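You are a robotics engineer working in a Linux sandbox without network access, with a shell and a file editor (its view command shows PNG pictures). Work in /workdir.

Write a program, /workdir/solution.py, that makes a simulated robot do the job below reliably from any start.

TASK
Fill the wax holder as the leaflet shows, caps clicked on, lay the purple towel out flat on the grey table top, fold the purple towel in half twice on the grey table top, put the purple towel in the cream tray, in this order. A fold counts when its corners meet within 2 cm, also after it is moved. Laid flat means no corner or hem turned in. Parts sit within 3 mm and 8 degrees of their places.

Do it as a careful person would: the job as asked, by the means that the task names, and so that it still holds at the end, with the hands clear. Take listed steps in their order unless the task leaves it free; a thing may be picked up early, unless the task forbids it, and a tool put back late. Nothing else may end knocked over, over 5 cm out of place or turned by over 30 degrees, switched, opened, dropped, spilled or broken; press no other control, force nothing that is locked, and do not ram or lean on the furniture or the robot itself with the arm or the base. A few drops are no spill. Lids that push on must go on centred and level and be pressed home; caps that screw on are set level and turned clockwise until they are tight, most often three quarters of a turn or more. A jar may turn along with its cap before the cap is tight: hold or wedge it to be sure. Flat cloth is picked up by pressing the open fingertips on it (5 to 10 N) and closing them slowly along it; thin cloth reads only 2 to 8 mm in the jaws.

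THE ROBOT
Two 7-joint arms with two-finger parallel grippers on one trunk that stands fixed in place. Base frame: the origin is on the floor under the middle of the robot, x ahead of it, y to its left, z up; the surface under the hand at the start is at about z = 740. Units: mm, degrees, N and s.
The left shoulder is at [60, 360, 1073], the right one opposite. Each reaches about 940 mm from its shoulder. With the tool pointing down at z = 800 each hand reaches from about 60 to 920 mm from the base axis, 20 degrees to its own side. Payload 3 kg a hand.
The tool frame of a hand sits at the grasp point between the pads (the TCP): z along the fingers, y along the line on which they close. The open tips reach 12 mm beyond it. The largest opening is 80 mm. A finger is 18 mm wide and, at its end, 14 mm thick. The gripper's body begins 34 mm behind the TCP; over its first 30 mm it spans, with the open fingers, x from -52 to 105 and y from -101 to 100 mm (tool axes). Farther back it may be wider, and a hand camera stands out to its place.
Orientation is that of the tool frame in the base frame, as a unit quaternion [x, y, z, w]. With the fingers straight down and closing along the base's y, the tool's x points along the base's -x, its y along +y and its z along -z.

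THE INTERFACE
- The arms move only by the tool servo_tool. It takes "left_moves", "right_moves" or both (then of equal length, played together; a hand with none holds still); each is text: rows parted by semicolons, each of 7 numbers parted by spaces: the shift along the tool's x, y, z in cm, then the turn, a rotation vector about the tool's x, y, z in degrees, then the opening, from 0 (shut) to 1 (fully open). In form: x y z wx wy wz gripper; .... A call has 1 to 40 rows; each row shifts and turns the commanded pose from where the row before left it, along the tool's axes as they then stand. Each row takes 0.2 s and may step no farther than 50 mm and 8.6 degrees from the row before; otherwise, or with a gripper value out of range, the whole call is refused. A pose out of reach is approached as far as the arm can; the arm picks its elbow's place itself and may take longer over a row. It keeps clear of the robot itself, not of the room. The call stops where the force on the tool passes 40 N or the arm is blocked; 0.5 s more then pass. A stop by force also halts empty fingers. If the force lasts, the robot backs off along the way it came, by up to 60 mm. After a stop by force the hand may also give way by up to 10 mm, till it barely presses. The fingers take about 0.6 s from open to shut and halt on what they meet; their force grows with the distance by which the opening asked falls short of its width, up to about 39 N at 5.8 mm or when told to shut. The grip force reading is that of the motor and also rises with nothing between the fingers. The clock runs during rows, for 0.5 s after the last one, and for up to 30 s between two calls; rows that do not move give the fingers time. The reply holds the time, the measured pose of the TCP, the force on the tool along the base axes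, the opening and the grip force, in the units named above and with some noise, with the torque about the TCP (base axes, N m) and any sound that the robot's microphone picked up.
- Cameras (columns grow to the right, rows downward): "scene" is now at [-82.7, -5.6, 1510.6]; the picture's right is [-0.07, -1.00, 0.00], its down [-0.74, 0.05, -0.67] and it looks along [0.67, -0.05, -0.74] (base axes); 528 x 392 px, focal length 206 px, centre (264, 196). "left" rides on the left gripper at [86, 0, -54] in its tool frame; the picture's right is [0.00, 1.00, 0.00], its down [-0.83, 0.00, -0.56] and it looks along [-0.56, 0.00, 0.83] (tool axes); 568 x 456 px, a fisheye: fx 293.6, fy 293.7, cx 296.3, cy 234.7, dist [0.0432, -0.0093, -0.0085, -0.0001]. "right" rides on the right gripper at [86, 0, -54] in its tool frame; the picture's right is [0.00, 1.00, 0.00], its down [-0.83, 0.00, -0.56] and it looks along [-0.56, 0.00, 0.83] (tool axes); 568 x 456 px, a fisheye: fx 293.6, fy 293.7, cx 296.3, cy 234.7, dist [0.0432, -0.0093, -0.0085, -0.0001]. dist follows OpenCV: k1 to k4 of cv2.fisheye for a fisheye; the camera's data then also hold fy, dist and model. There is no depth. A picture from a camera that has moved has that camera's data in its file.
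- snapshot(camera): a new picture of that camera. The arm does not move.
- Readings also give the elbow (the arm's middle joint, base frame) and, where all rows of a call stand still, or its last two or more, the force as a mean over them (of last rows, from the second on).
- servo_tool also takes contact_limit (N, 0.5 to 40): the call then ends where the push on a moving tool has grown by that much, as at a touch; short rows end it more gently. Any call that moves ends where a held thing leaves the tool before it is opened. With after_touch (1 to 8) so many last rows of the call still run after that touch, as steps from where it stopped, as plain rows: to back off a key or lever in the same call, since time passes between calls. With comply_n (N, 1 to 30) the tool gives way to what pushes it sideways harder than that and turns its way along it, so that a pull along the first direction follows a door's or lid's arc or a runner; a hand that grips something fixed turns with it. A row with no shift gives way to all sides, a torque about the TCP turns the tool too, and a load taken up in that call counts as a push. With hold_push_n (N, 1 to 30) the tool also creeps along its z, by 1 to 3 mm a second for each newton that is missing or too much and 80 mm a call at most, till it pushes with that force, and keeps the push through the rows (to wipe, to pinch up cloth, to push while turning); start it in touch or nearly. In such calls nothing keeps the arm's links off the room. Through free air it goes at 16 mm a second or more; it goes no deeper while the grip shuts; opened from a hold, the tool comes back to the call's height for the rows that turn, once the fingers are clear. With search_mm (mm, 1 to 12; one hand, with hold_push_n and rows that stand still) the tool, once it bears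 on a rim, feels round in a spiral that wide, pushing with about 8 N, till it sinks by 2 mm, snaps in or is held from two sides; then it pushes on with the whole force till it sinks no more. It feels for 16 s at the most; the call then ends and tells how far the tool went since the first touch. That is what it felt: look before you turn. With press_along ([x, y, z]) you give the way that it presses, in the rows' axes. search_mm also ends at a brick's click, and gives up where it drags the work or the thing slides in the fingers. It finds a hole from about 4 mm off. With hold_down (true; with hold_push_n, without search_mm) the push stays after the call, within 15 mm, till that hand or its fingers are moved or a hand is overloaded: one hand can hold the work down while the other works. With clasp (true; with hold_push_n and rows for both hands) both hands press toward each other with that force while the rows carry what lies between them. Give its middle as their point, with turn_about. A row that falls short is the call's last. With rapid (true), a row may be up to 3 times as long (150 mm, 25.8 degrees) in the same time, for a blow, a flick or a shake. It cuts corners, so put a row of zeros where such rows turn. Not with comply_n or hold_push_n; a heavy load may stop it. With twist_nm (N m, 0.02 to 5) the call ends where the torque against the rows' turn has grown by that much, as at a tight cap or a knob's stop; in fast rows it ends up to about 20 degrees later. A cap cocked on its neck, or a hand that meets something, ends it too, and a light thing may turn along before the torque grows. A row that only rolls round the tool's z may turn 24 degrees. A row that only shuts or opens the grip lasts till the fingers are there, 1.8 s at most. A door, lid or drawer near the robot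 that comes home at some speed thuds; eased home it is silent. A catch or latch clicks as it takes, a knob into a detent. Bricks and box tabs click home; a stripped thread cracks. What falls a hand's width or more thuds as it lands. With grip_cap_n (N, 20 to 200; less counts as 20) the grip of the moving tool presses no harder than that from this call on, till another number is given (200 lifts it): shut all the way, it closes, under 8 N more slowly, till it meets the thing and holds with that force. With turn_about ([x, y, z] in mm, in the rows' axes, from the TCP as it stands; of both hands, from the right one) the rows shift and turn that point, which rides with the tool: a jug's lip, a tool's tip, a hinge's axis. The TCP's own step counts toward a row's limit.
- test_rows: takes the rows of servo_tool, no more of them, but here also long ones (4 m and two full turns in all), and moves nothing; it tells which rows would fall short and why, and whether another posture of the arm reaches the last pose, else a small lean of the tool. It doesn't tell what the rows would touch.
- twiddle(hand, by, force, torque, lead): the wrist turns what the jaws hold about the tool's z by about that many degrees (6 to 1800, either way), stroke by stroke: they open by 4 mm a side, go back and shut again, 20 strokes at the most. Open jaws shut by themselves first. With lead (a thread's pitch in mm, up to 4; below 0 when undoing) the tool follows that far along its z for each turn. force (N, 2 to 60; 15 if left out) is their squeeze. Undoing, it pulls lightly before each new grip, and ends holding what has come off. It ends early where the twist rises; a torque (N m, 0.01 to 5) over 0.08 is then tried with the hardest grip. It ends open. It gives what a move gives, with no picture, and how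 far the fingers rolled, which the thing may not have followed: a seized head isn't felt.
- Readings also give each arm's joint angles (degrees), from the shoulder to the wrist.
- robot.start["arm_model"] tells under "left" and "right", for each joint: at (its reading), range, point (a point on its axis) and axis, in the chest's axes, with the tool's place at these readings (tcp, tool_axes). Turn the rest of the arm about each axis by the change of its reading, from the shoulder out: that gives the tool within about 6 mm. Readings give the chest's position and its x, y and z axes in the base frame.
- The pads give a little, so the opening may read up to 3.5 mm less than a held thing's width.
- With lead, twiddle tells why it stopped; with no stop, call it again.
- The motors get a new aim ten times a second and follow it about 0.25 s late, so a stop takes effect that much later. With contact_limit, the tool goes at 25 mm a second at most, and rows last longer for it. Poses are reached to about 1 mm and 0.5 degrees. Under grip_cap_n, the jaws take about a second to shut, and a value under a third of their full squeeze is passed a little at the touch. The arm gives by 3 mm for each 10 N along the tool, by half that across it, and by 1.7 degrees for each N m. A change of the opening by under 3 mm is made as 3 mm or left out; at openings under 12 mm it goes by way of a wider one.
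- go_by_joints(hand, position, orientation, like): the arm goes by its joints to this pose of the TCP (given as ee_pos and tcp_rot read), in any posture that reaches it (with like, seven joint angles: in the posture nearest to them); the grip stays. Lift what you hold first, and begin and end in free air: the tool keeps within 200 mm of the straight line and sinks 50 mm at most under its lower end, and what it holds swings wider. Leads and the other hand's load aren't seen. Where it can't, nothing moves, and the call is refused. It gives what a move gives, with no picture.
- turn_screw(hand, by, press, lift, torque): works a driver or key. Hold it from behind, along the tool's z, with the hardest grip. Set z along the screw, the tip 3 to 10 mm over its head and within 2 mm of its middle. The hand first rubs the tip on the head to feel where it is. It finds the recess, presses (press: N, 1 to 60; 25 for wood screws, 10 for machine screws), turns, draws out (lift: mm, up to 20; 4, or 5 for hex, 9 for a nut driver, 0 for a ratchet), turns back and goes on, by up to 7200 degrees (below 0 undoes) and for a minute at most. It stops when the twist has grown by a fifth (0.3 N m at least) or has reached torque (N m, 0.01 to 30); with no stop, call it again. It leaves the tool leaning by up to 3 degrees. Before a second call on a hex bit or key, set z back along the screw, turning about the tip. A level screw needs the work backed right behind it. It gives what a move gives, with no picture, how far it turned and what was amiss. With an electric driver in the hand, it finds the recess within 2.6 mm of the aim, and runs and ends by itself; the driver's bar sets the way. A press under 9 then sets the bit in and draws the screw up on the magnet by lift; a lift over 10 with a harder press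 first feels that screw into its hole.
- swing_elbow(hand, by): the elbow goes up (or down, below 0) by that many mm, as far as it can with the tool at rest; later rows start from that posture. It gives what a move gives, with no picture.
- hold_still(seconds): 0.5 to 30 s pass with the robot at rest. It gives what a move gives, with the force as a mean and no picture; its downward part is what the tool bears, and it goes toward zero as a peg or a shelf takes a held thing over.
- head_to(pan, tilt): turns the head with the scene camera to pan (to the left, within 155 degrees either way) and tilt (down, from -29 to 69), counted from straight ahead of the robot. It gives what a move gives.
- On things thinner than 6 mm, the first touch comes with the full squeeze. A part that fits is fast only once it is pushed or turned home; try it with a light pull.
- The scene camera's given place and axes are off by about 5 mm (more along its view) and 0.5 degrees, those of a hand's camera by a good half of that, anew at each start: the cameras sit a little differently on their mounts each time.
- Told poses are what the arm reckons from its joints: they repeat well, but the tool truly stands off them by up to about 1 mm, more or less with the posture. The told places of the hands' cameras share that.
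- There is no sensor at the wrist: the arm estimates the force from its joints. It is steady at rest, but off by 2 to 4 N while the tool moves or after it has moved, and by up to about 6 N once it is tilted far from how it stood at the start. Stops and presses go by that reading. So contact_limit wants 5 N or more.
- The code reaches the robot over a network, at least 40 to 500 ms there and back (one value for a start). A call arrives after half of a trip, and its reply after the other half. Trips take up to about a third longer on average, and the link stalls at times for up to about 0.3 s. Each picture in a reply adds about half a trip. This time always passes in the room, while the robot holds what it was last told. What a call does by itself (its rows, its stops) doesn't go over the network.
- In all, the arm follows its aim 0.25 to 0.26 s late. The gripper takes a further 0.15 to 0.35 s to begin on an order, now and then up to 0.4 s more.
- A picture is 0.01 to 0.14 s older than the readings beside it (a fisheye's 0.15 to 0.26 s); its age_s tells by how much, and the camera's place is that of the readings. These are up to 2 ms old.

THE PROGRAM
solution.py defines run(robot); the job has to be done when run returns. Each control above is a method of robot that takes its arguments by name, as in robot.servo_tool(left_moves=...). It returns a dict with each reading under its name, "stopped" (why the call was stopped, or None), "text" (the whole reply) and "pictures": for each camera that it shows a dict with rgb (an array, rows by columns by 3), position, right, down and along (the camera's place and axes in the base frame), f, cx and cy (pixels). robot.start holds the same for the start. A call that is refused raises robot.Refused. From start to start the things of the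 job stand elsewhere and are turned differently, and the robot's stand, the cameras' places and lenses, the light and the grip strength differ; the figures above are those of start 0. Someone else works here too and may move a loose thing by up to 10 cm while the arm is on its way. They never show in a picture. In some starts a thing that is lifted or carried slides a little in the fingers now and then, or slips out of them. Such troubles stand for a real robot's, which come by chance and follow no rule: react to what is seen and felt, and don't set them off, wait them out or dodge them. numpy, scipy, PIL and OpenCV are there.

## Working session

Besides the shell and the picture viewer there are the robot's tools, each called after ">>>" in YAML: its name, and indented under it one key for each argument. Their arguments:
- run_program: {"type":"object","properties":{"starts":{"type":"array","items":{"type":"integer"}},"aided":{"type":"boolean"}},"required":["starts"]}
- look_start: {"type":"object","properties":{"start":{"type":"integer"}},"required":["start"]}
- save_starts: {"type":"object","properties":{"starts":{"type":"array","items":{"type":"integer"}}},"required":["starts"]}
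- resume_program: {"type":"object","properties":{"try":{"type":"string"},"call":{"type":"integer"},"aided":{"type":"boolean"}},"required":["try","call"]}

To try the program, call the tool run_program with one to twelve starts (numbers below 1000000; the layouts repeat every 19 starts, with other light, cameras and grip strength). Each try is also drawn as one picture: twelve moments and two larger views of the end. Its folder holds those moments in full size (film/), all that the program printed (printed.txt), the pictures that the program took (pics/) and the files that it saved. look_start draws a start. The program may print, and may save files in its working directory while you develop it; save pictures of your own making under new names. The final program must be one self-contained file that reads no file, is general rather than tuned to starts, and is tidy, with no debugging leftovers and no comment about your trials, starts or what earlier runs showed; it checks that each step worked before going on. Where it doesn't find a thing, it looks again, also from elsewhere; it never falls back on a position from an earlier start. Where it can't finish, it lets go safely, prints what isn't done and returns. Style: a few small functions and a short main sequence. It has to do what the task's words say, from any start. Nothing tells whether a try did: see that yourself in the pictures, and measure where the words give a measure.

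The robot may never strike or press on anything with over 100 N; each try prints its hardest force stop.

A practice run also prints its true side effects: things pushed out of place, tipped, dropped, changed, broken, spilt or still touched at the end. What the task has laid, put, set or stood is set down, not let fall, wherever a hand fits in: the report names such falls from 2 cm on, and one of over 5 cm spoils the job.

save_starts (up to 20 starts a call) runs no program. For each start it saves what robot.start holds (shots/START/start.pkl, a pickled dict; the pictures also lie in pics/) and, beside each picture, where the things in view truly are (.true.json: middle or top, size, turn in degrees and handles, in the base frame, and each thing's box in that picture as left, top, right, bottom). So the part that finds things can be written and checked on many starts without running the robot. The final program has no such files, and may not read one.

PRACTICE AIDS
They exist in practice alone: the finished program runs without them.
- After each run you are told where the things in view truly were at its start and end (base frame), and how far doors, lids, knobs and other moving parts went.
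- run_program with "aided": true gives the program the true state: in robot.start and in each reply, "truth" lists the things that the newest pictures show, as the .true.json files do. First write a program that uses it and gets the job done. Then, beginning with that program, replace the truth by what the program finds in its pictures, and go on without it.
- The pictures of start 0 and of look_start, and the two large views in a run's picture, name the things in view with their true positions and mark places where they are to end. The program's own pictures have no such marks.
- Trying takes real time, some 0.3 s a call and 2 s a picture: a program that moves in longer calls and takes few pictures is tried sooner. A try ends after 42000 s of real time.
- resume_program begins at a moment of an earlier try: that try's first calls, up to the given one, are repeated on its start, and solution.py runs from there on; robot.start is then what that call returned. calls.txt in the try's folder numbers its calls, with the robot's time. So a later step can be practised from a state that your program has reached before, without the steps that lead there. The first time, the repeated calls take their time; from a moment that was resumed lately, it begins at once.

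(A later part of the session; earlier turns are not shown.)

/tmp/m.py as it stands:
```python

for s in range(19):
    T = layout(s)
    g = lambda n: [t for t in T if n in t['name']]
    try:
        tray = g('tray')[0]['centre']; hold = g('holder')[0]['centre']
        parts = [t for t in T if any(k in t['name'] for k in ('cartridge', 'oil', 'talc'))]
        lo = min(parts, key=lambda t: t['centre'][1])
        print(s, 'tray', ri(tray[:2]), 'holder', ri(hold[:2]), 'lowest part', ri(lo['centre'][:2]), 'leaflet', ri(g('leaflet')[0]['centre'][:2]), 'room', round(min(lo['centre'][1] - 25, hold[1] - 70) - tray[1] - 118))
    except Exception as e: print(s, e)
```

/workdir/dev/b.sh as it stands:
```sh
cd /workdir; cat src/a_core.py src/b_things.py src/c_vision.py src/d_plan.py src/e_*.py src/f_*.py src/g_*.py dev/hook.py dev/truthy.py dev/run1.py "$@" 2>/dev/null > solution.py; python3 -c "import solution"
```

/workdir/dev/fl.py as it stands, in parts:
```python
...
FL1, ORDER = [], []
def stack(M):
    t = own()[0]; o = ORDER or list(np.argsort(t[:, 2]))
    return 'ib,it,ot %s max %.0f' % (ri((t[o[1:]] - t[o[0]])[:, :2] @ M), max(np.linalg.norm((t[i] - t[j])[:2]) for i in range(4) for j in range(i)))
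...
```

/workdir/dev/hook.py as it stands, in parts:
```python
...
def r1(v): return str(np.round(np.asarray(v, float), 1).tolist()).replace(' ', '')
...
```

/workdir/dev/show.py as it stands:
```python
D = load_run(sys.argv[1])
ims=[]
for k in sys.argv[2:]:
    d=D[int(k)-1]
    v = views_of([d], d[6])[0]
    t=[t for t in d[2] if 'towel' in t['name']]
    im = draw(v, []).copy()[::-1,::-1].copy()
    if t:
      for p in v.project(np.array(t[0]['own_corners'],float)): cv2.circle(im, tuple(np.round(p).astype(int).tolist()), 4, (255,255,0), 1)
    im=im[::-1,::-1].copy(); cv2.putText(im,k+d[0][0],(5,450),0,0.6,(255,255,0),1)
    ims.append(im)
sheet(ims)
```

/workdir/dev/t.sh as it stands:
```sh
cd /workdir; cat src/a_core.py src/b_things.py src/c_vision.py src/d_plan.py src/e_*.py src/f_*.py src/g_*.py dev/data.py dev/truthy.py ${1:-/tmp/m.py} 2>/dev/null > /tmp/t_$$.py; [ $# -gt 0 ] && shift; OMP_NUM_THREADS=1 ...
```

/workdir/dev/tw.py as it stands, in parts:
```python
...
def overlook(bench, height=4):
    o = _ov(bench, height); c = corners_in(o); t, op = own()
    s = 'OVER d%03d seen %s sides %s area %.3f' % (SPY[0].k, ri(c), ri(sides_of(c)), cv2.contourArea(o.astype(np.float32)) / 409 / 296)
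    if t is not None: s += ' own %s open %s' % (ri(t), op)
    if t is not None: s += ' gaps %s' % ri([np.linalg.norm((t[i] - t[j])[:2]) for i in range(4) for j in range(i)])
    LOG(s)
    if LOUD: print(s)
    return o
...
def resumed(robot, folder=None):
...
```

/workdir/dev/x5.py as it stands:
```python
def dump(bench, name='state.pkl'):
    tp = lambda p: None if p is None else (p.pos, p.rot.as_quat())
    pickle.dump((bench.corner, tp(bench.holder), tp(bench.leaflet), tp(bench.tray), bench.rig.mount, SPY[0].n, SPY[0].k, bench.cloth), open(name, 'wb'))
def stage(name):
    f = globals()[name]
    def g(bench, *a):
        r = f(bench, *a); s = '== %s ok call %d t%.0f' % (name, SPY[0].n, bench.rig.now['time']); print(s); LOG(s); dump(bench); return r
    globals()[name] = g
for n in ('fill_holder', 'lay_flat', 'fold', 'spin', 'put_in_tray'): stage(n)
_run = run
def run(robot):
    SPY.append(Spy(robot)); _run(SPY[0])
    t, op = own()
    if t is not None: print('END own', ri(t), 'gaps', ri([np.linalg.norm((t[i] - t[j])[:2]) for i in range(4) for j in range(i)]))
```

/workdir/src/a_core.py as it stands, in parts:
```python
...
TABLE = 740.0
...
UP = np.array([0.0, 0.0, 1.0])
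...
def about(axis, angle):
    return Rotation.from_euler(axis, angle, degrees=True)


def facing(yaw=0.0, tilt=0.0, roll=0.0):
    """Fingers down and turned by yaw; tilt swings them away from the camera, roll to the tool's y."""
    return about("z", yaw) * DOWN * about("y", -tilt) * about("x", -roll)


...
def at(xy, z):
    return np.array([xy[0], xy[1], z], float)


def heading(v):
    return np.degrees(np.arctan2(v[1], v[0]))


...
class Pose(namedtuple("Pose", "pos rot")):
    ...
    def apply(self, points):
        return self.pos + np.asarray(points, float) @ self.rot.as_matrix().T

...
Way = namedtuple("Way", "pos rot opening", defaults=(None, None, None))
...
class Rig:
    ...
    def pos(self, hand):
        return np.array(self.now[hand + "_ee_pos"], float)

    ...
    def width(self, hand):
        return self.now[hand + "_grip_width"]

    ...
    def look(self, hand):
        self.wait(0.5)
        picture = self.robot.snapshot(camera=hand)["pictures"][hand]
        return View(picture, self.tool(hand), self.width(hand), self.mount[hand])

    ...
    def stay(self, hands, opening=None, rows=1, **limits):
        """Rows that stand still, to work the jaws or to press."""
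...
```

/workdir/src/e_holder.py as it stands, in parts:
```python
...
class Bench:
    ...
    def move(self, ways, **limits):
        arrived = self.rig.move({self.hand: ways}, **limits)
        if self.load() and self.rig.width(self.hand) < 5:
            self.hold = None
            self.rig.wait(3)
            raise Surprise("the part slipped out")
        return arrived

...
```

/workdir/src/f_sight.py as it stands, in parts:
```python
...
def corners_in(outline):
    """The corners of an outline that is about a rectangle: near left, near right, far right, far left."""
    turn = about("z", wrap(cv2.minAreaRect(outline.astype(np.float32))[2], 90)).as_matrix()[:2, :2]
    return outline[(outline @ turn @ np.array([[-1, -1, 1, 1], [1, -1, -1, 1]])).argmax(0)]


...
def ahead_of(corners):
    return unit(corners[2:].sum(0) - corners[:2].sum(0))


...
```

>>> resume_program:
  try: "055_start183"
  call: 520
  aided: true

```text
start 183: the program ran to its end; ended at 1090 s after 44 calls; force stops 0; side effects: none; picture: runs/059_start183/film.png
truly, at the start (base frame, mm): wooden holder middle [448.0, 165.0, 757.0], turned -1.0 degrees; yellow wax cartridge middle [567.0, 313.0, 800.0], turned -175.0 degrees; pink wax cartridge middle [760.0, 365.0, 800.0], turned -33.0 degrees; green oil bottle middle [639.0, 441.0, 788.0], turned -133.0 degrees; blue talc shaker middle [692.0, 276.0, 780.0], turned -173.0 degrees; cartridge cap middle [809.0, 297.0, 753.0], turned 166.0 degrees; cartridge cap middle [625.0, 125.0, 753.0], turned -76.0 degrees; talc cap middle [446.0, 298.0, 748.0], turned 98.0 degrees; purple towel middle [500.0, -66.0, 769.0], its own corners [[436.0, -130.0, 743.0], [536.0, -70.0, 744.0], [603.0, 44.0, 754.0],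 [366.0, -45.0, 743.0]], 27% lying open; grey table top top [660.0, -50.0, 740.0], turned -90.0 degrees; cream tray inside top [465.0, -385.0, 744.0], turned -90.0 degrees; waxing leaflet middle [808.0, 13.0, 873.0], turned -91.0 degrees; cream tray middle [465.0, -385.0, 754.0], turned -90.0 degrees
truly, at the end (base frame, mm): wooden holder middle [448.0, 165.0, 757.0], turned -1.0 degrees; yellow wax cartridge middle [413.0, 198.0, 806.0], turned 179.0 degrees; pink wax cartridge middle [485.0, 197.0, 806.0], turned 179.0 degrees; green oil bottle middle [411.0, 138.0, 794.0], turned 175.0 degrees; blue talc shaker middle [484.0, 137.0, 786.0], turned -108.0 degrees; cartridge cap middle [413.0, 198.0, 859.0], turned 179.0 degrees; cartridge cap middle [485.0, 197.0, 859.0], turned 179.0 degrees; talc cap middle [484.0, 137.0, 825.0], turned 123.0 degrees; purple towel middle [474.0, -64.0, 757.0], its own corners [[555.0, 27.0, 743.0], [576.0, 9.0, 750.0], [554.0, 35.0, 752.0], [355.0, -24.0, 743.0]], 29% lying open; grey table top top [660.0, -50.0, 740.0], turned -90.0 degrees; cream tray inside top [465.0, -385.0, 744.0], turned -90.0 degrees; waxing leaflet middle [808.0, 13.0, 873.0], turned -91.0 degrees; cream tray middle [465.0, -385.0, 754.0], turned -90.0 degrees
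before ib,it,ot [[6,-16],[3,-10],[-11,0]] max 23
z 761.4 761.1 w 11.5 ib,it,ot [[10,-10],[11,-16],[-2,-6]] max 20
hang w 11.2 ib,it,ot [[40,13],[42,6],[29,16]] max 42
after ib,it,ot [[136,83],[147,78],[128,95]] max 166
before ib,it,ot [[160,-8],[165,-18],[159,6]] max 166
z 770.2 770.7 w 14.9 ib,it,ot [[125,-5],[132,-25],[129,0]] max 134
hang w 13.9 ib,it,ot [[46,-79],[49,-95],[46,-69]] max 107
after ib,it,ot [[198,-59],[207,-85],[201,-52]] max 223
```

```bash
cd /workdir; sh dev/t.sh dev/show.py runs/059_start183 3 4 5 8 9 10
```

```text
(no output)
```

View /workdir/dev/a.png

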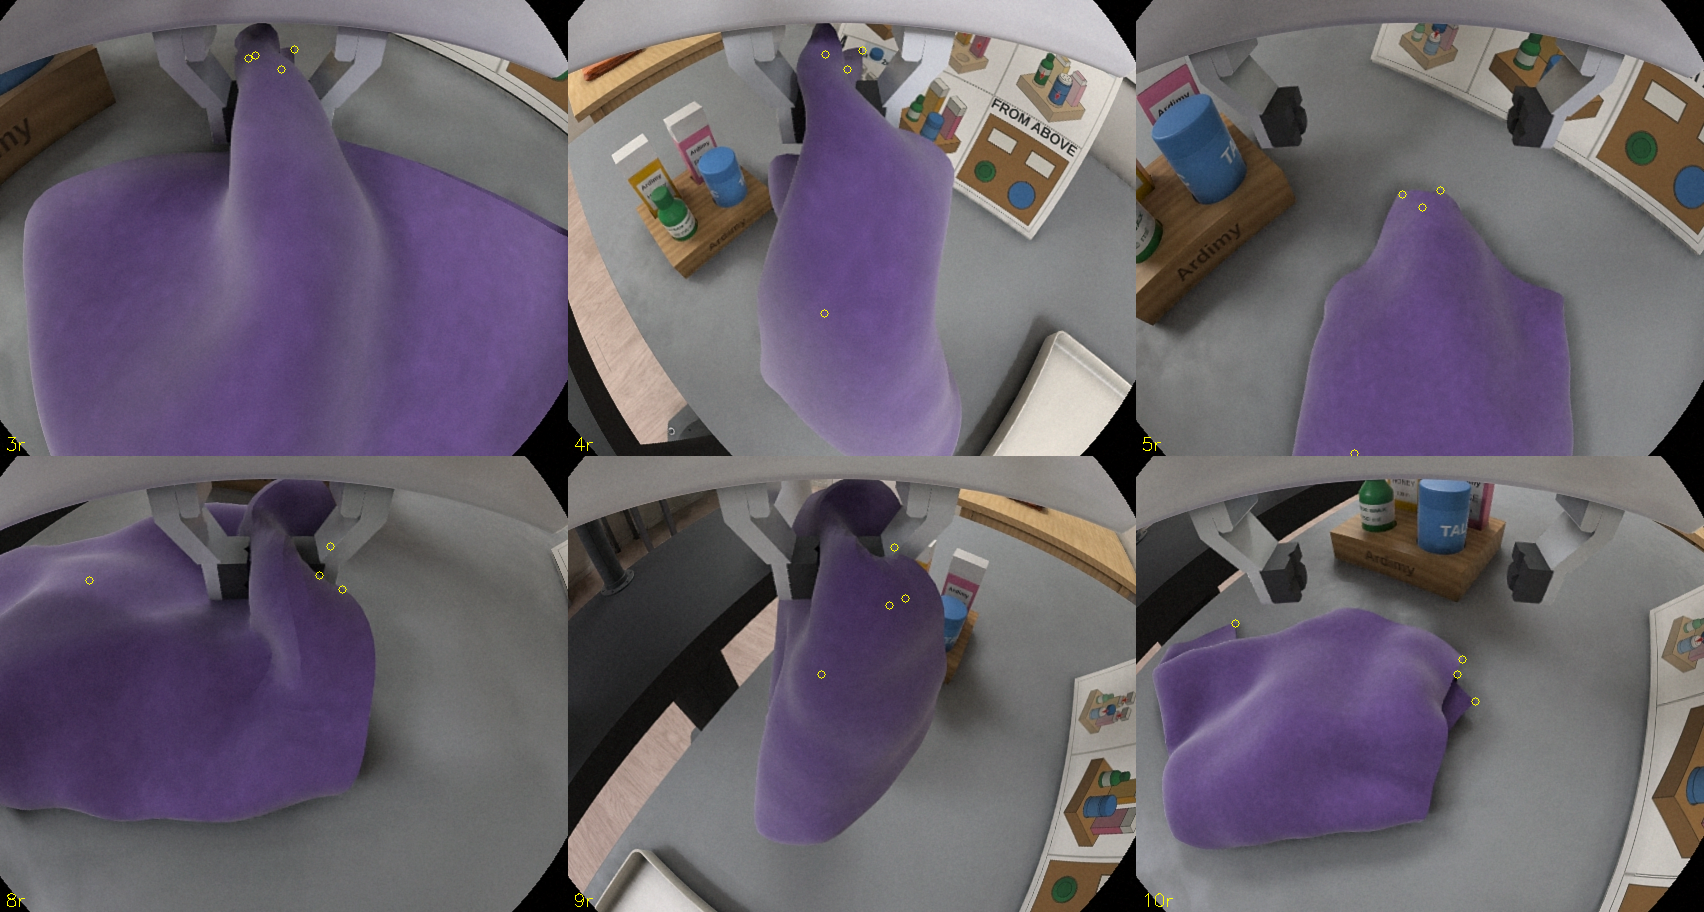

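```bash
cd /workdir && cat > dev/tr.py <<'EOF'
def scoop_ways(pivot, base, openings, h=10):
    """base: upright orientation whose +y points to the outer finger"""
    ways = []
    for o in openings:
        rot = base * about('x', np.degrees(np.arcsin(h / (max(o, 22) + 14))))
        ways.append(Way(pivot - rot.apply([0, -max(o, 14) / 2, 12]), rot, o))
    return ways
def trial(bench, side, along, push, opening=76, gap0=4, h=10):
    rig = bench.rig
    o = overlook(bench, 15); c = corners_in(o); ahead = ahead_of(c); M = np.array([ahead, [-ahead[1], ahead[0]]]).T
    print('before', stack(M))
    turn = about('z', heading(ahead))
    if side == 'left': d = turn.apply([0, 1, 0]); base = turn * facing(0); edge = c[3] - along * ahead
    if side == 'right': d = turn.apply([0, -1, 0]); base = turn * facing(0) * about('z', 180); edge = c[2] - along * ahead
    assert base.apply([0, 1, 0]) @ d > 0.9
    pivot = at(edge, TABLE + h) - (opening - gap0) * d
    first = scoop_ways(pivot, base, [opening], h)[0]
    rig.move({'left': [Way(np.array([480, 400, 1060.]))]})
    rig.move({'right': [Way(at(first.pos, 900), first.rot, opening), Way(first.pos + 30 * UP)]})
    rig.move({'right': [first]}, step=5, contact_limit=10)
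    rig.stay(['right'], rows=4, hold_push_n=push); z0 = rig.pos('right')[2] - first.pos[2]; rig.look('right')
    pivot = pivot + z0 * UP
    rig.move({'right': scoop_ways(pivot, base, [*np.arange(opening - 4, 12, -4), 0], h)}, hold_push_n=push)
    rig.stay(['right'], 0); last = scoop_ways(pivot, base, [0], h)[0]; z1 = rig.pos('right') - last.pos; rig.look('right')
    print('z', r1(z0), r1(z1), 'w', rig.width('right'), stack(M))
    p = rig.pos('right')
    rig.move({'right': [Way(p + 40 * UP - 5 * d), Way(p + 120 * UP - 40 * d), Way(p + 230 * UP - 100 * d)]}, step=18); rig.look('right')
    print('hang w', rig.width('right'), stack(M))
    rig.move({'right': [Way(p + 200 * UP - 150 * d), Way(p + 130 * UP - 90 * d), Way(p + 65 * UP - 35 * d), Way(p + 25 * UP - 10 * d), Way(p + 3 * UP)]}, step=15)
    rig.move({'right': scoop_ways(pivot + 3 * UP, base, np.arange(24, opening + 1, 6), h)})
    rig.move({'right': [Way(rig.pos('right') + 90 * UP)]}, step=15); rig.look('right')
    print('after', stack(M))
    bench.towel = c.mean(0)
EOF
cat > dev/x8.py <<'EOF'
def run(robot):
    bench = resumed(robot, '049_start183'); bench.towel = np.array([495, -60.]); ORDER[:] = [3, 0, 1, 2]
    trial(bench, 'left', 45, 8)
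    trial(bench, 'left', 45, 8, 60)
EOF
cat > /tmp/m.py <<'EOF'
b = facing(0); r = b * about('x', 8); print(b.apply([0,1,0]), r.apply([0, 32, 12]), r.apply([0,-32,12]))
EOF
sh dev/t.sh; sh dev/b.sh dev/tw.py dev/fl.py dev/x5.py dev/tr.py dev/x8.py
```

```text
[0. 1. 0.] [  0.          30.01850099 -16.33675606] [  0.         -33.35865541  -7.42967759]
```

>>> resume_program:
  try: "055_start183"
  call: 520
  aided: true

```text
start 183: the program ran to its end; ended at 1093 s after 46 calls; force stops 0; side effects: none; picture: runs/060_start183/film.png
truly, at the start (base frame, mm): wooden holder middle [448.0, 165.0, 757.0], turned -1.0 degrees; yellow wax cartridge middle [567.0, 313.0, 800.0], turned -175.0 degrees; pink wax cartridge middle [760.0, 365.0, 800.0], turned -33.0 degrees; green oil bottle middle [639.0, 441.0, 788.0], turned -133.0 degrees; blue talc shaker middle [692.0, 276.0, 780.0], turned -173.0 degrees; cartridge cap middle [809.0, 297.0, 753.0], turned 166.0 degrees; cartridge cap middle [625.0, 125.0, 753.0], turned -76.0 degrees; talc cap middle [446.0, 298.0, 748.0], turned 98.0 degrees; purple towel middle [500.0, -66.0, 769.0], its own corners [[436.0, -130.0, 743.0], [536.0, -70.0, 744.0], [603.0, 44.0, 754.0], [366.0, -45.0, 743.0]], 27% lying open; grey table top top [660.0, -50.0, 740.0], turned -90.0 degrees; cream tray inside top [465.0, -385.0, 744.0], turned -90.0 degrees; waxing leaflet middle [808.0, 13.0, 873.0], turned -91.0 degrees; cream tray middle [465.0, -385.0, 754.0], turned -90.0 degrees
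truly, at the end (base frame, mm): wooden holder middle [448.0, 165.0, 757.0], turned -1.0 degrees; yellow wax cartridge middle [413.0, 198.0, 806.0], turned 179.0 degrees; pink wax cartridge middle [485.0, 197.0, 806.0], turned 179.0 degrees; green oil bottle middle [411.0, 138.0, 794.0], turned 175.0 degrees; blue talc shaker middle [484.0, 137.0, 786.0], turned -108.0 degrees; cartridge cap middle [413.0, 198.0, 859.0], turned 179.0 degrees; cartridge cap middle [485.0, 197.0, 859.0], turned 179.0 degrees; talc cap middle [484.0, 137.0, 825.0], turned 123.0 degrees; purple towel middle [498.0, -56.0, 756.0], its own corners [[575.0, 20.0, 760.0], [571.0, 34.0, 759.0], [554.0, 42.0, 756.0], [545.0, 16.0, 743.0]], 25% lying open; grey table top top [660.0, -50.0, 740.0], turned -90.0 degrees; cream tray inside top [465.0, -385.0, 744.0], turned -90.0 degrees; waxing leaflet middle [808.0, 13.0, 873.0], turned -91.0 degrees; cream tray middle [465.0, -385.0, 754.0], turned -90.0 degrees
before ib,it,ot [[6,-16],[3,-10],[-11,0]] max 23
z 4.8 [0.2,1.8,-1.1] w 19.8 ib,it,ot [[4,-10],[-2,-4],[-11,-9]] max 15
hang w 18.9 ib,it,ot [[3,-4],[-1,1],[-13,-3]] max 16
after ib,it,ot [[7,8],[5,19],[-12,26]] max 29
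before ib,it,ot [[7,8],[6,19],[-9,27]] max 29
z 4.6 [0.2,0.5,2.4] w 20.1 ib,it,ot [[19,2],[15,7],[0,4]] max 19
hang w 19.5 ib,it,ot [[20,3],[16,8],[1,5]] max 20
after ib,it,ot [[30,3],[26,17],[10,26]] max 32
```

```bash
cd /workdir; sh dev/t.sh dev/show.py runs/060_start183 3 4 6 9 10 12
```

```text
(no output)
```

View /workdir/dev/a.png

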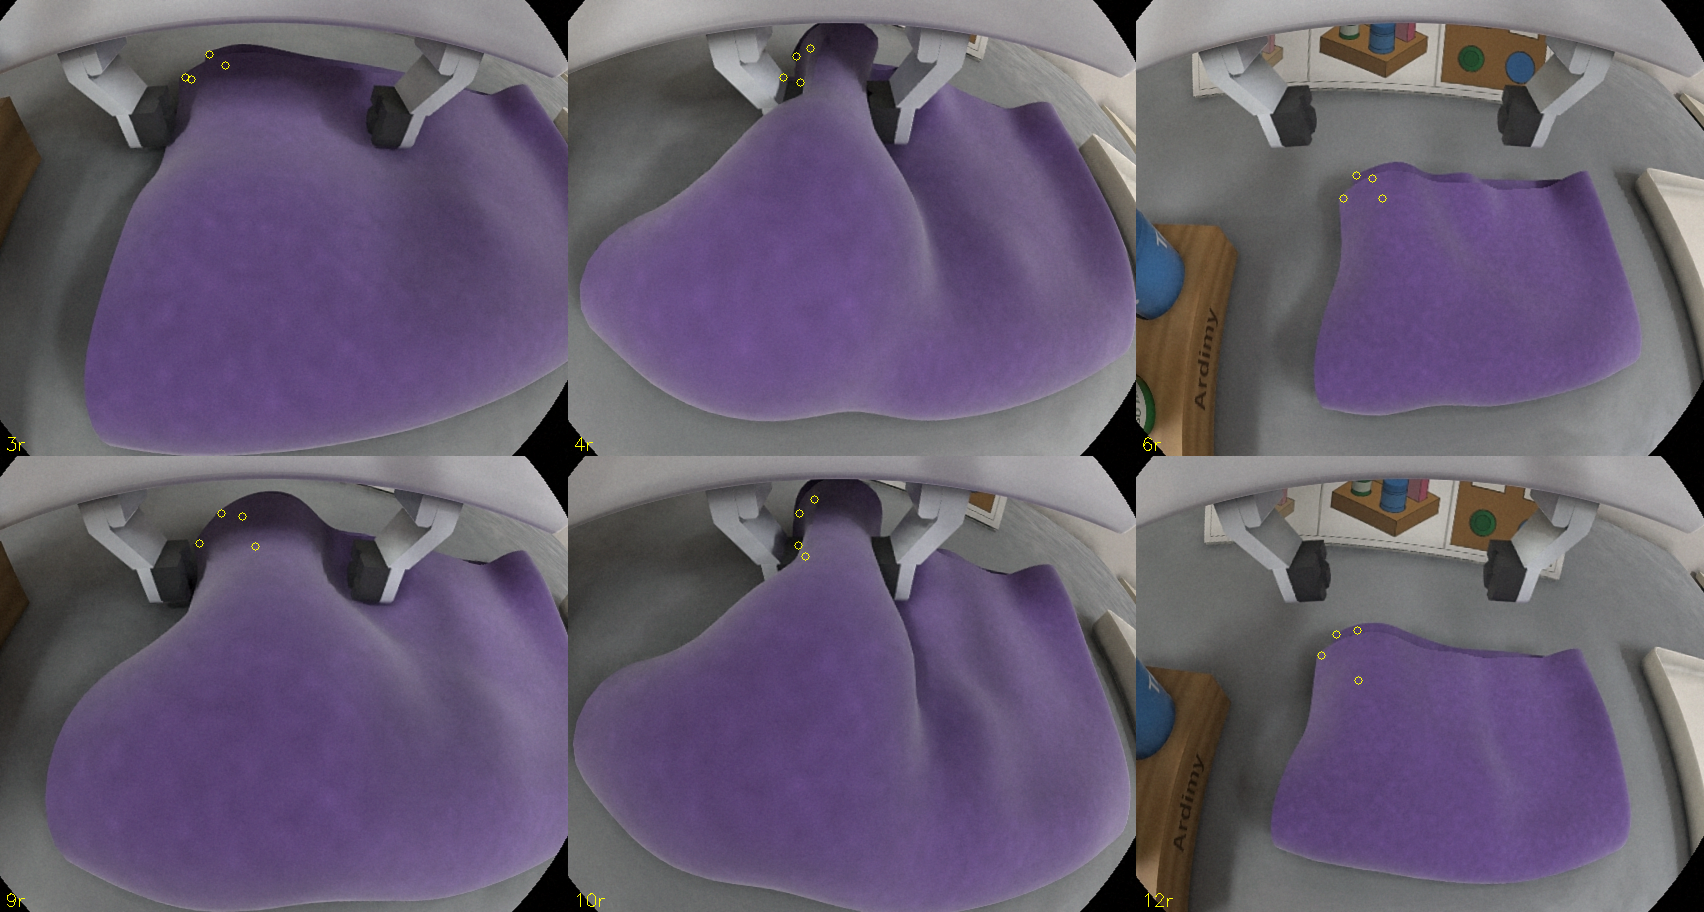

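```bash
cd /workdir && wc -l src/*.py dev/*.py && cat dev/b.sh dev/t.sh dev/ov.sh && ls runs | tail -20
```

```text
   245 src/a_core.py
   122 src/b_things.py
   258 src/c_vision.py
   124 src/d_plan.py
   407 src/e_holder.py
    82 src/f_sight.py
   276 src/f_towel.py
   126 src/f_wfold.py
    30 src/g_main.py
   104 dev/base.py
   112 dev/cl.py
    30 dev/data.py
    13 dev/drop.py
    17 dev/e1.py
    34 dev/e10.py
    43 dev/e11.py
    45 dev/e12.py
     6 dev/e13.py
     3 dev/e14.py
    16 dev/e15.py
    41 dev/e16.py
   100 dev/e17.py
    21 dev/e18.py
    26 dev/e2.py
    17 dev/e3.py
    29 dev/e4.py
    30 dev/e5.py
    28 dev/e6.py
    24 dev/e7.py
    17 dev/e8.py
    29 dev/e9.py
     6 dev/fallen.py
    41 dev/fl.py
    19 dev/geo.py
    33 dev/hook.py
    12 dev/layouts.py
    19 dev/m1.py
    13 dev/m2.py
    13 dev/m3.py
    16 dev/m4.py
    22 dev/m5.py
    15 dev/main1.py
     3 dev/main2.py
     5 dev/own.py
    31 dev/p1.py
    13 dev/p2.py
    34 dev/run1.py
    16 dev/sheet.py
    12 dev/show.py
    17 dev/sq.py
    14 dev/tips.py
    33 dev/tr.py
    18 dev/truthy.py
    47 dev/tw.py
    18 dev/v1.py
    27 dev/v2.py
    13 dev/v3.py
    26 dev/x1.py
    18 dev/x2.py
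    10 dev/x3.py
    12 dev/x4.py
    14 dev/x5.py
    11 dev/x6.py
     7 dev/x7.py
     4 dev/x8.py
  3067 total
cd /workdir; cat src/a_core.py src/b_things.py src/c_vision.py src/d_plan.py src/e_*.py src/f_*.py src/g_*.py dev/hook.py dev/truthy.py dev/run1.py "$@" 2>/dev/null > solution.py; python3 -c "import solution"
cd /workdir; cat src/a_core.py src/b_things.py src/c_vision.py src/d_plan.py src/e_*.py src/f_*.py src/g_*.py dev/data.py dev/truthy.py ${1:-/tmp/m.py} 2>/dev/null > /tmp/t_$$.py; [ $# -gt 0 ] && shift; OMP_NUM_THREADS=1 OPENBLAS_NUM_THREADS=1 python3 /tmp/t_$$.py "$@"
# usage: ov.sh run_folder...   short towel history
for d in "$@"; do echo "## $d"; grep -E "^   # (OVER|choose_corners|==|.*RAISED|hang |draw_nearer .*True|REL)|stopped in|out of reach|left the tool" runs/$d/log.txt | grep -v "test_rows\|changed by as much" | sed -n '/fill_holder ok\|OVER/,$p' | sed -E 's/^   # //; s/seen .* sides/sides/; s/own .* open/open/; s/ [0-9.]+s / /; s/choose_corners/cc/; s/\x27//g; s/F\[.* t[0-9.]+ //' | grep -v "${X:-^REL}" | cut -c1-${W:-190}; done
048_start163
048_start165
049_start171
049_start173
049_start176
049_start178
049_start183
049_start189
050_start189
051_start183
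052_start183
053_start183
054_start183
055_start183
056_start183
057_start192
057_start195
058_start183
059_start183
060_start183
```

```bash
cd /workdir && cat src/a_core.py
```

```text
"""Fill the wax holder, then lay the towel flat, fold it twice and put it in the tray.

Lengths are in mm and angles in degrees, in the robot's base frame.
"""
from collections import namedtuple
from contextlib import contextmanager
from functools import lru_cache
from itertools import product

import cv2
import numpy as np
from scipy import ndimage
from scipy.spatial import cKDTree
from scipy.spatial.transform import Rotation

TABLE = 740.0
TABLE_SIZE = np.array([730.0, 1380.0])
ABOVE_PARTS = 884.0
HIGH = 1060.0  # the fingers clear all that stands on the table
UP = np.array([0.0, 0.0, 1.0])
DOWN = Rotation.from_quat([0, 1, 0, 0])
SIDE = {"left": 1, "right": -1}
OTHER = {"left": "right", "right": "left"}
SHOULDER = {hand: np.array([60.0, 360.0 * side, 1073.0]) for hand, side in SIDE.items()}
PLAIN_POSTURE = [0, 0, 0, 130, 0, 55, 0]
LEAST_REACH = 222.0  # from the shoulder to the wrist, with the elbow all but fully bent


class Failed(Exception):
    """A step that could not be done."""


class Surprise(Exception):
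    """Something is not as it was last seen; a fresh look may put it right."""


@contextmanager
def looking_again():
    """Give up the steps in hand at a surprise, and say why."""
    try:
        yield
    except Surprise as surprise:
        print("looking again:", surprise)


# ---------------------------------------------------------------- geometry

def about(axis, angle):
    return Rotation.from_euler(axis, angle, degrees=True)


def facing(yaw=0.0, tilt=0.0, roll=0.0):
    """Fingers down and turned by yaw; tilt swings them away from the camera, roll to the tool's y."""
    return about("z", yaw) * DOWN * about("y", -tilt) * about("x", -roll)


def unit(v):
    return np.asarray(v, float) / (np.linalg.norm(v) + 1e-12)


def at(xy, z):
    return np.array([xy[0], xy[1], z], float)


def heading(v):
    return np.degrees(np.arctan2(v[1], v[0]))


def wrap(angle, period=360.0):
    return (angle + period / 2) % period - period / 2


class Pose(namedtuple("Pose", "pos rot")):
    """A frame: where its origin is and how it is turned."""

    def __mul__(self, other):
        return Pose(self.apply(other.pos), self.rot * other.rot)

    def apply(self, points):
        return self.pos + np.asarray(points, float) @ self.rot.as_matrix().T

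    def inv(self):
        return Pose(-self.rot.inv().apply(self.pos), self.rot.inv())

    def raised(self, by):
        return Pose(self.pos + by * UP, self.rot)

    def tilt(self):
        return np.degrees(np.arccos(np.clip(self.rot.apply(UP)[2], -1, 1)))


def standing(x, y, yaw=0.0, z=TABLE):
    return Pose(np.array([x, y, z], float), about("z", yaw))


def nudge(change):
    """The frame for a shift in mm and a turn in degrees."""
    return Pose(np.array(change[:3], float), Rotation.from_rotvec(change[3:], degrees=True))


def lean_and_yaw(hand, pos, rot):
    """Split an orientation into a lean and the yaw that lies within the wrist's range."""
    axis = rot.apply(UP)
    lean = np.cross(-UP, axis)
    lean *= np.arctan2(np.linalg.norm(lean), -axis[2]) / (np.linalg.norm(lean) + 1e-12)
    yaw = heading((Rotation.from_rotvec(-lean) * rot).apply([-1, 0, 0]))
    middle = heading(pos - SHOULDER[hand]) - 45 * SIDE[hand]
    return lean, middle + wrap(yaw - middle)


# ---------------------------------------------------------------- arms

Way = namedtuple("Way", "pos rot opening", defaults=(None, None, None))


def wrist_of(hand, tool):
    """Where the wrist is for a pose of the tool, counted from the shoulder."""
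    axis, offset = tool.rot.apply(UP), tool.pos - SHOULDER[hand]
    return offset - 207 * axis - 88 * unit(np.cross(axis, np.cross(UP, offset)))


def uncramped(hand, way):
    """A way, shifted away from the shoulder if the elbow can't bend enough for it."""
    wrist = wrist_of(hand, way)
    short = np.sqrt(max(0, LEAST_REACH ** 2 - wrist[2] ** 2)) - np.linalg.norm(wrist[:2])
    return way._replace(pos=way.pos + max(0, short) * unit(at(wrist, 0)))


def path(hand, start, ways, step, turn, least_rows=1):
    """Poses, one for each row, that lead from the start through the ways."""
    poses = [start]
    for way in ways:
        last = poses[-1]
        way = Way(*(old if new is None else new for old, new in zip(last, way)))
        lean, yaw = lean_and_yaw(hand, last.pos, last.rot)
        to_lean, to_yaw = lean_and_yaw(hand, way.pos, way.rot)
        angle = abs(to_yaw - yaw) + np.degrees(np.linalg.norm(to_lean - lean))
        rows = int(np.ceil(max(np.linalg.norm(way.pos - last.pos) / step, angle / turn, least_rows)))
        for s in np.arange(1, rows + 1) / rows:
            rot = Rotation.from_rotvec(lean + s * (to_lean - lean)) * facing(yaw + s * (to_yaw - yaw))
            poses.append(Way(last.pos + s * (way.pos - last.pos), rot, way.opening))
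    return poses[1:]


class Rig:
    """The robot, with its latest readings and the corrections for its hand cameras."""

    def __init__(self, robot):
        self.robot = robot
        self.now = robot.start
        self.opening = {hand: self.width(hand) for hand in SIDE}
        self.mount = {hand: np.zeros(6) for hand in SIDE}

    def pos(self, hand):
        return np.array(self.now[hand + "_ee_pos"], float)

    def rot(self, hand):
        return Rotation.from_quat(self.now[hand + "_tcp_rot"])

    def width(self, hand):
        return self.now[hand + "_grip_width"]

    def holds(self, hand):
        """Whether the jaws were told to shut and have something between them."""
        return self.opening[hand] == 0 and 0.8 < self.width(hand) < 50

    def tool(self, hand):
        return Pose(self.pos(hand), self.rot(hand))

    def heard(self, sound):
        return any(line.startswith("heard") and sound in line for line in self.now["text"].splitlines())

    def wait(self, seconds):
        self.now = self.robot.hold_still(seconds=seconds)

    def look(self, hand):
        self.wait(0.5)
        picture = self.robot.snapshot(camera=hand)["pictures"][hand]
        return View(picture, self.tool(hand), self.width(hand), self.mount[hand])

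    def paths(self, ways, step, turn):
        """For each hand the poses that lead through its ways; the hands arrive at each way together."""
        poses = {hand: [Way(*self.tool(hand), self.opening[hand])] for hand in ways}
        for stops in zip(*ways.values()):
            rows = max(len(path(hand, poses[hand][-1], [stop], step, turn)) for hand, stop in zip(ways, stops))
            for hand, stop in zip(ways, stops):
                poses[hand] += path(hand, poses[hand][-1], [stop], step, turn, rows)
        return {hand: [uncramped(hand, pose) for pose in poses[hand][1:]] for hand in ways}

    def rows(self, hand, poses):
        pos, rot, rows = self.pos(hand), self.rot(hand), []
        for pose in poses:
            shift = rot.inv().apply(pose.pos - pos) / 10
            turn = (rot.inv() * pose.rot).as_rotvec(degrees=True)
            rows.append(" ".join("%.4f" % v for v in (*shift, *turn, np.clip(pose.opening / 80, 0, 1))))
            pos, rot = pose.pos, pose.rot
        return "; ".join(rows)

    def move(self, ways, step=34, turn=8, **limits):
        """Play the ways of one or both hands; tell whether all of them were reached."""
        goals = self.paths(ways, step, turn)
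        for first in range(0, max(map(len, goals.values())), 40):
            part = {hand: poses[first:first + 40] for hand, poses in goals.items()}
            self.now = self.robot.servo_tool(
                **{hand + "_moves": self.rows(hand, part[hand]) for hand in part}, **limits)
            self.opening.update({hand: part[hand][-1].opening for hand in part})
            if self.now["stopped"] or not all(self.near(hand, part[hand][-1]) for hand in part):
                return False
        return True

    def near(self, hand, pose):
        off = (self.rot(hand).inv() * pose.rot).magnitude()
        return np.linalg.norm(self.pos(hand) - pose.pos) < 8 and np.degrees(off) < 4

    def stay(self, hands, opening=None, rows=1, **limits):
        """Rows that stand still, to work the jaws or to press."""
        for hand in hands:
            self.opening[hand] = self.opening[hand] if opening is None else opening
        self.now = self.robot.servo_tool(**{
            hand + "_moves": "; ".join(["0 0 0 0 0 0 %.4f" % min(self.opening[hand] / 80, 1)] * rows)
            for hand in hands}, **limits)
        return not self.now["stopped"]

    def can(self, hand, ways):
        """Whether the arm could follow the ways from its present posture."""
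        rows = self.rows(hand, self.paths({hand: ways}, 400, 90)[hand])
        try:
            return "fall short" not in self.robot.test_rows(**{hand + "_moves": rows})["text"]
        except self.robot.Refused:
            return False

    def wound(self, hand):
        """Whether the elbow has wandered far from its plain posture."""
        return abs(self.now[hand + "_joint angles"][2]) > 30 or self.flipped(hand)

    def flipped(self, hand):
        """Whether the wrist has turned over, which leaves it little room to bend."""
        return abs(self.now[hand + "_joint angles"][4]) > 100

    def unwind(self, hand):
        try:
            self.now = self.robot.go_by_joints(hand=hand, position=self.pos(hand).tolist(), like=PLAIN_POSTURE,
                                               orientation=self.rot(hand).as_quat().tolist())
        except self.robot.Refused:
            pass
```

```bash
cd /workdir && cat src/f_wfold.py src/g_main.py
```

```text
# ---------------------------------------------------------------- folding

# How to fold: the pinch (from the hem, from the sides, opening, lean and push), the arc and where it ends.
# The first fold ends a little aside, since in the second the inner layer has the shorter way round.
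Fold = namedtuple("Fold", "layers inside inset opening lean push least rise end_height end_lean short aside size")
FIRST_FOLD = Fold(1, 15, 30, 50, 0, 7, 0, 110, 772, 0, 36, -10, (296, 204))
SECOND_FOLD = Fold(2, 18, 28, 52, 6, 8, 5.6, 85, 788, -15, 52, 4, (200, 144))
LAYER = 5.0


def hem_poses(corners, ahead, offset, inset, z, lean):
    """The poses of both hands at the left and right corner of a hem; lean points the fingers ahead."""
    turn = about("z", heading(ahead))
    return {hand: Pose(at(corner, z) + turn.apply([offset[0], offset[1] - side * inset, 0]),
                       turn * about("y", -lean) * facing(-90 * side))
            for (hand, side), corner in zip(SIDE.items(), corners)}


def take_hem(bench, outline, how):
    """Pinch the near hem at both ends, with all of its layers; return the towel's corners and the hands' poses."""
    rig, z = bench.rig, PINCH_LEVEL + (how.opening / 2 + 14) * np.sin(np.radians(how.lean))
    for attempt in range(4):
        corners, opening = corners_in(outline), how.opening + 4 * attempt
        tools = hem_poses(corners[:2], ahead_of(corners), (how.inside, 0), how.inset, z, how.lean)
        rig.move({hand: [Way(at(tool.pos, 880), tool.rot, opening)] for hand, tool in tools.items()})
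        again = corners_in(towel_outline([rig.look(hand) for hand in SIDE], bench.towel, how.layers * LAYER))
        if np.allclose(again[:2], corners[:2], atol=10) and pinch(bench, tools, opening, how.push, how.least):
            return corners, tools
        outline = overlook(bench, how.layers * LAYER)
    raise Surprise("the towel's hem can't be taken")


def swing_over(bench, starts, far_corners, ahead, how, shares):
    """Carry the hem along a part of an arc that ends at the far corners."""
    ends = hem_poses(far_corners, ahead, (-how.short, how.aside), how.inset, how.end_height, how.end_lean)
    ways = {hand: [] for hand in SIDE}
    for hand, share in product(SIDE, shares):
        start, end = starts[hand], ends[hand]
        pos = start.pos + share * (end.pos - start.pos) + how.rise * np.sin(np.pi * share) * UP
        turn = Rotation.from_rotvec(share * (end.rot * start.rot.inv()).as_rotvec())
        ways[hand].append(Way(*leaning(hand, pos, turn * start.rot)))
    carry(bench, ways, step=20)


def is_folded(outline, how):
    """Whether an outline is no larger than a true fold leaves it, and about as full."""
    corners, size = corners_in(outline), np.array(how.size * 2)
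    return area_of(outline) > 0.44 / how.layers and np.allclose(sides_of(corners), size, atol=16)


def fold(bench, outline, how):
    """Fold the near hem onto the far one; return the new outline."""
    rig = bench.rig
    corners, tools = take_hem(bench, outline, how)
    ahead, (far, y) = ahead_of(corners), corners[2:].mean(0)
    back = max(30, far - min(745, far_limit(bench, y) + 35)) * ahead
    starts = {hand: Pose(at(tool.pos[:2] - back, 776), tool.rot) for hand, tool in tools.items()}
    carry(bench, {hand: [Way(*leaning(hand, *start))] for hand, start in starts.items()})
    swing_over(bench, starts, corners[:1:-1] - back, ahead, how, np.arange(1, 6) / 8)
    seen = corners_in(towel_outline([rig.look(hand) for hand in SIDE], bench.towel, how.layers * LAYER))
    swing_over(bench, starts, seen[:1:-1], ahead, how, np.arange(6, 9) / 8)
    release(bench, list(SIDE), 20 + 8 * how.layers, at(ahead, 0))
    bench.towel = seen[2:].mean(0) - ahead * how.size[1] / 2
    outline = overlook(bench, 2 * how.layers * LAYER)
    if not is_folded(outline, how):
        raise Surprise("the fold's corners don't meet")
    return outline


def spin(bench, outline):
    """Press on the folded towel with the open right hand and turn it, its open edge to the left; return its outline."""
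    corners, (x, y) = corners_in(outline), bench.place
    start = Pose(at(corners.mean(0), PINCH_LEVEL + 7), facing(heading(ahead_of(corners))))
    bench.towel = np.array([x + 170, max(y, lane_of(bench)[0] + 187)])
    bench.rig.move({"left": [Way(np.array([480, 330, 1000]))]})
    slide(bench, {"right": start}, {"right": [Way(bench.towel, rot) for rot in (start.rot, facing(108), facing(95))]})
    outline = overlook(bench, 2 * LAYER)
    if not np.allclose(sides_of(corners_in(outline)), FIRST_FOLD.size[::-1] * 2, atol=25):
        raise Surprise("the folded towel did not turn")
    return outline


def in_tray(bench, outline):
    inside = bench.tray.inv().apply(np.insert(outline, 2, TABLE, axis=1))
    return TRAY.solids[0].depth(inside + 10 * UP).min() > -3


def put_in_tray(bench, outline):
    """Take the four layers at the open edge, next to the towel's corners, and lay them in the tray."""
    rig = bench.rig
    step_aside(bench, "left")
    find_tray(bench)
    for attempt in range(3):
        corners = corners_in(outline)
        turn, scoop = about("z", heading(ahead_of(corners))), about("x", -8) * facing()
        tool = Pose(at(corners[3], PINCH_LEVEL + 6) + turn.apply([-45, -16 - 3 * attempt, 0]), turn * scoop)
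        rig.move({"right": [Way(at(tool.pos, 900), tool.rot, 64)]})
        again = corners_in(towel_outline([rig.look("right")], bench.towel, 4 * LAYER))
        if np.allclose(again[3], corners[3], atol=12) and pinch(bench, {"right": tool}, 64, 10):
            break
        outline = overlook(bench, 4 * LAYER)
        step_aside(bench, "left")
    lift = [Way(at(tool.pos + turn.apply([0, -by, 0]), z)) for by, z in ((5, 800), (50, 900), (110, 990))]
    lay = [Way(*leaning("right", at(bench.tray.apply([by - 72, 20, 0]), z), bench.tray.rot * about("z", 90) * scoop))
           for by, z in ((160, 990), (150, 940), (90, 890), (35, 825), (0, 778))]
    carry(bench, {"right": lift + lay}, step=20, turn=6)
    release(bench, ["right"], 48)
    bench.towel = bench.tray.pos[:2]
    view = bench.look_from(Pose(at(bench.towel + [60, 0], 980), facing(0, -20)))
    if not in_tray(bench, towel_outline([view], bench.towel, 4 * LAYER)):
        raise Surprise("the towel is not in the tray")


def put_towel_away(bench):
    bench.towel = bench.cloth[:, :2].mean(0)
    bench.cloth = bench.cloth[:0]
    bench.place = towel_place(bench)
    for _ in range(3):
        with looking_again():
            outline = fold(bench, lay_flat(bench), FIRST_FOLD)
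            outline = fold(bench, spin(bench, outline), SECOND_FOLD)
            return put_in_tray(bench, outline)
        lay_down(bench)
    raise Failed("the towel is not folded and in the tray")


# ---------------------------------------------------------------- the job

def leave(bench):
    """Put down what is still held and take both hands clear."""
    with looking_again():
        if bench.hold:
            bench.use(bench.hold.hand)
            for spot in free_spots(bench, bench.hold.part, bench.hand)[:1]:
                set_on_table(bench, Pose(at(spot, TABLE), bench.tool().rot))
        lay_down(bench)
        for hand in SIDE:
            step_aside(bench, hand)


def run(robot):
    bench = Bench(Rig(robot))
    to_do = ["fill the wax holder", "lay out and fold the towel and put it in the tray"]
    try:
        survey(bench, calibrate=True)
        calibrate_right(bench)
        find_tray(bench)
        fill_holder(bench)
        del to_do[0]
        put_towel_away(bench)
        print("done")
    except (Failed, Surprise) as trouble:
        print("%s; not done: %s" % (trouble, "; ".join(to_do)))
    leave(bench)
```

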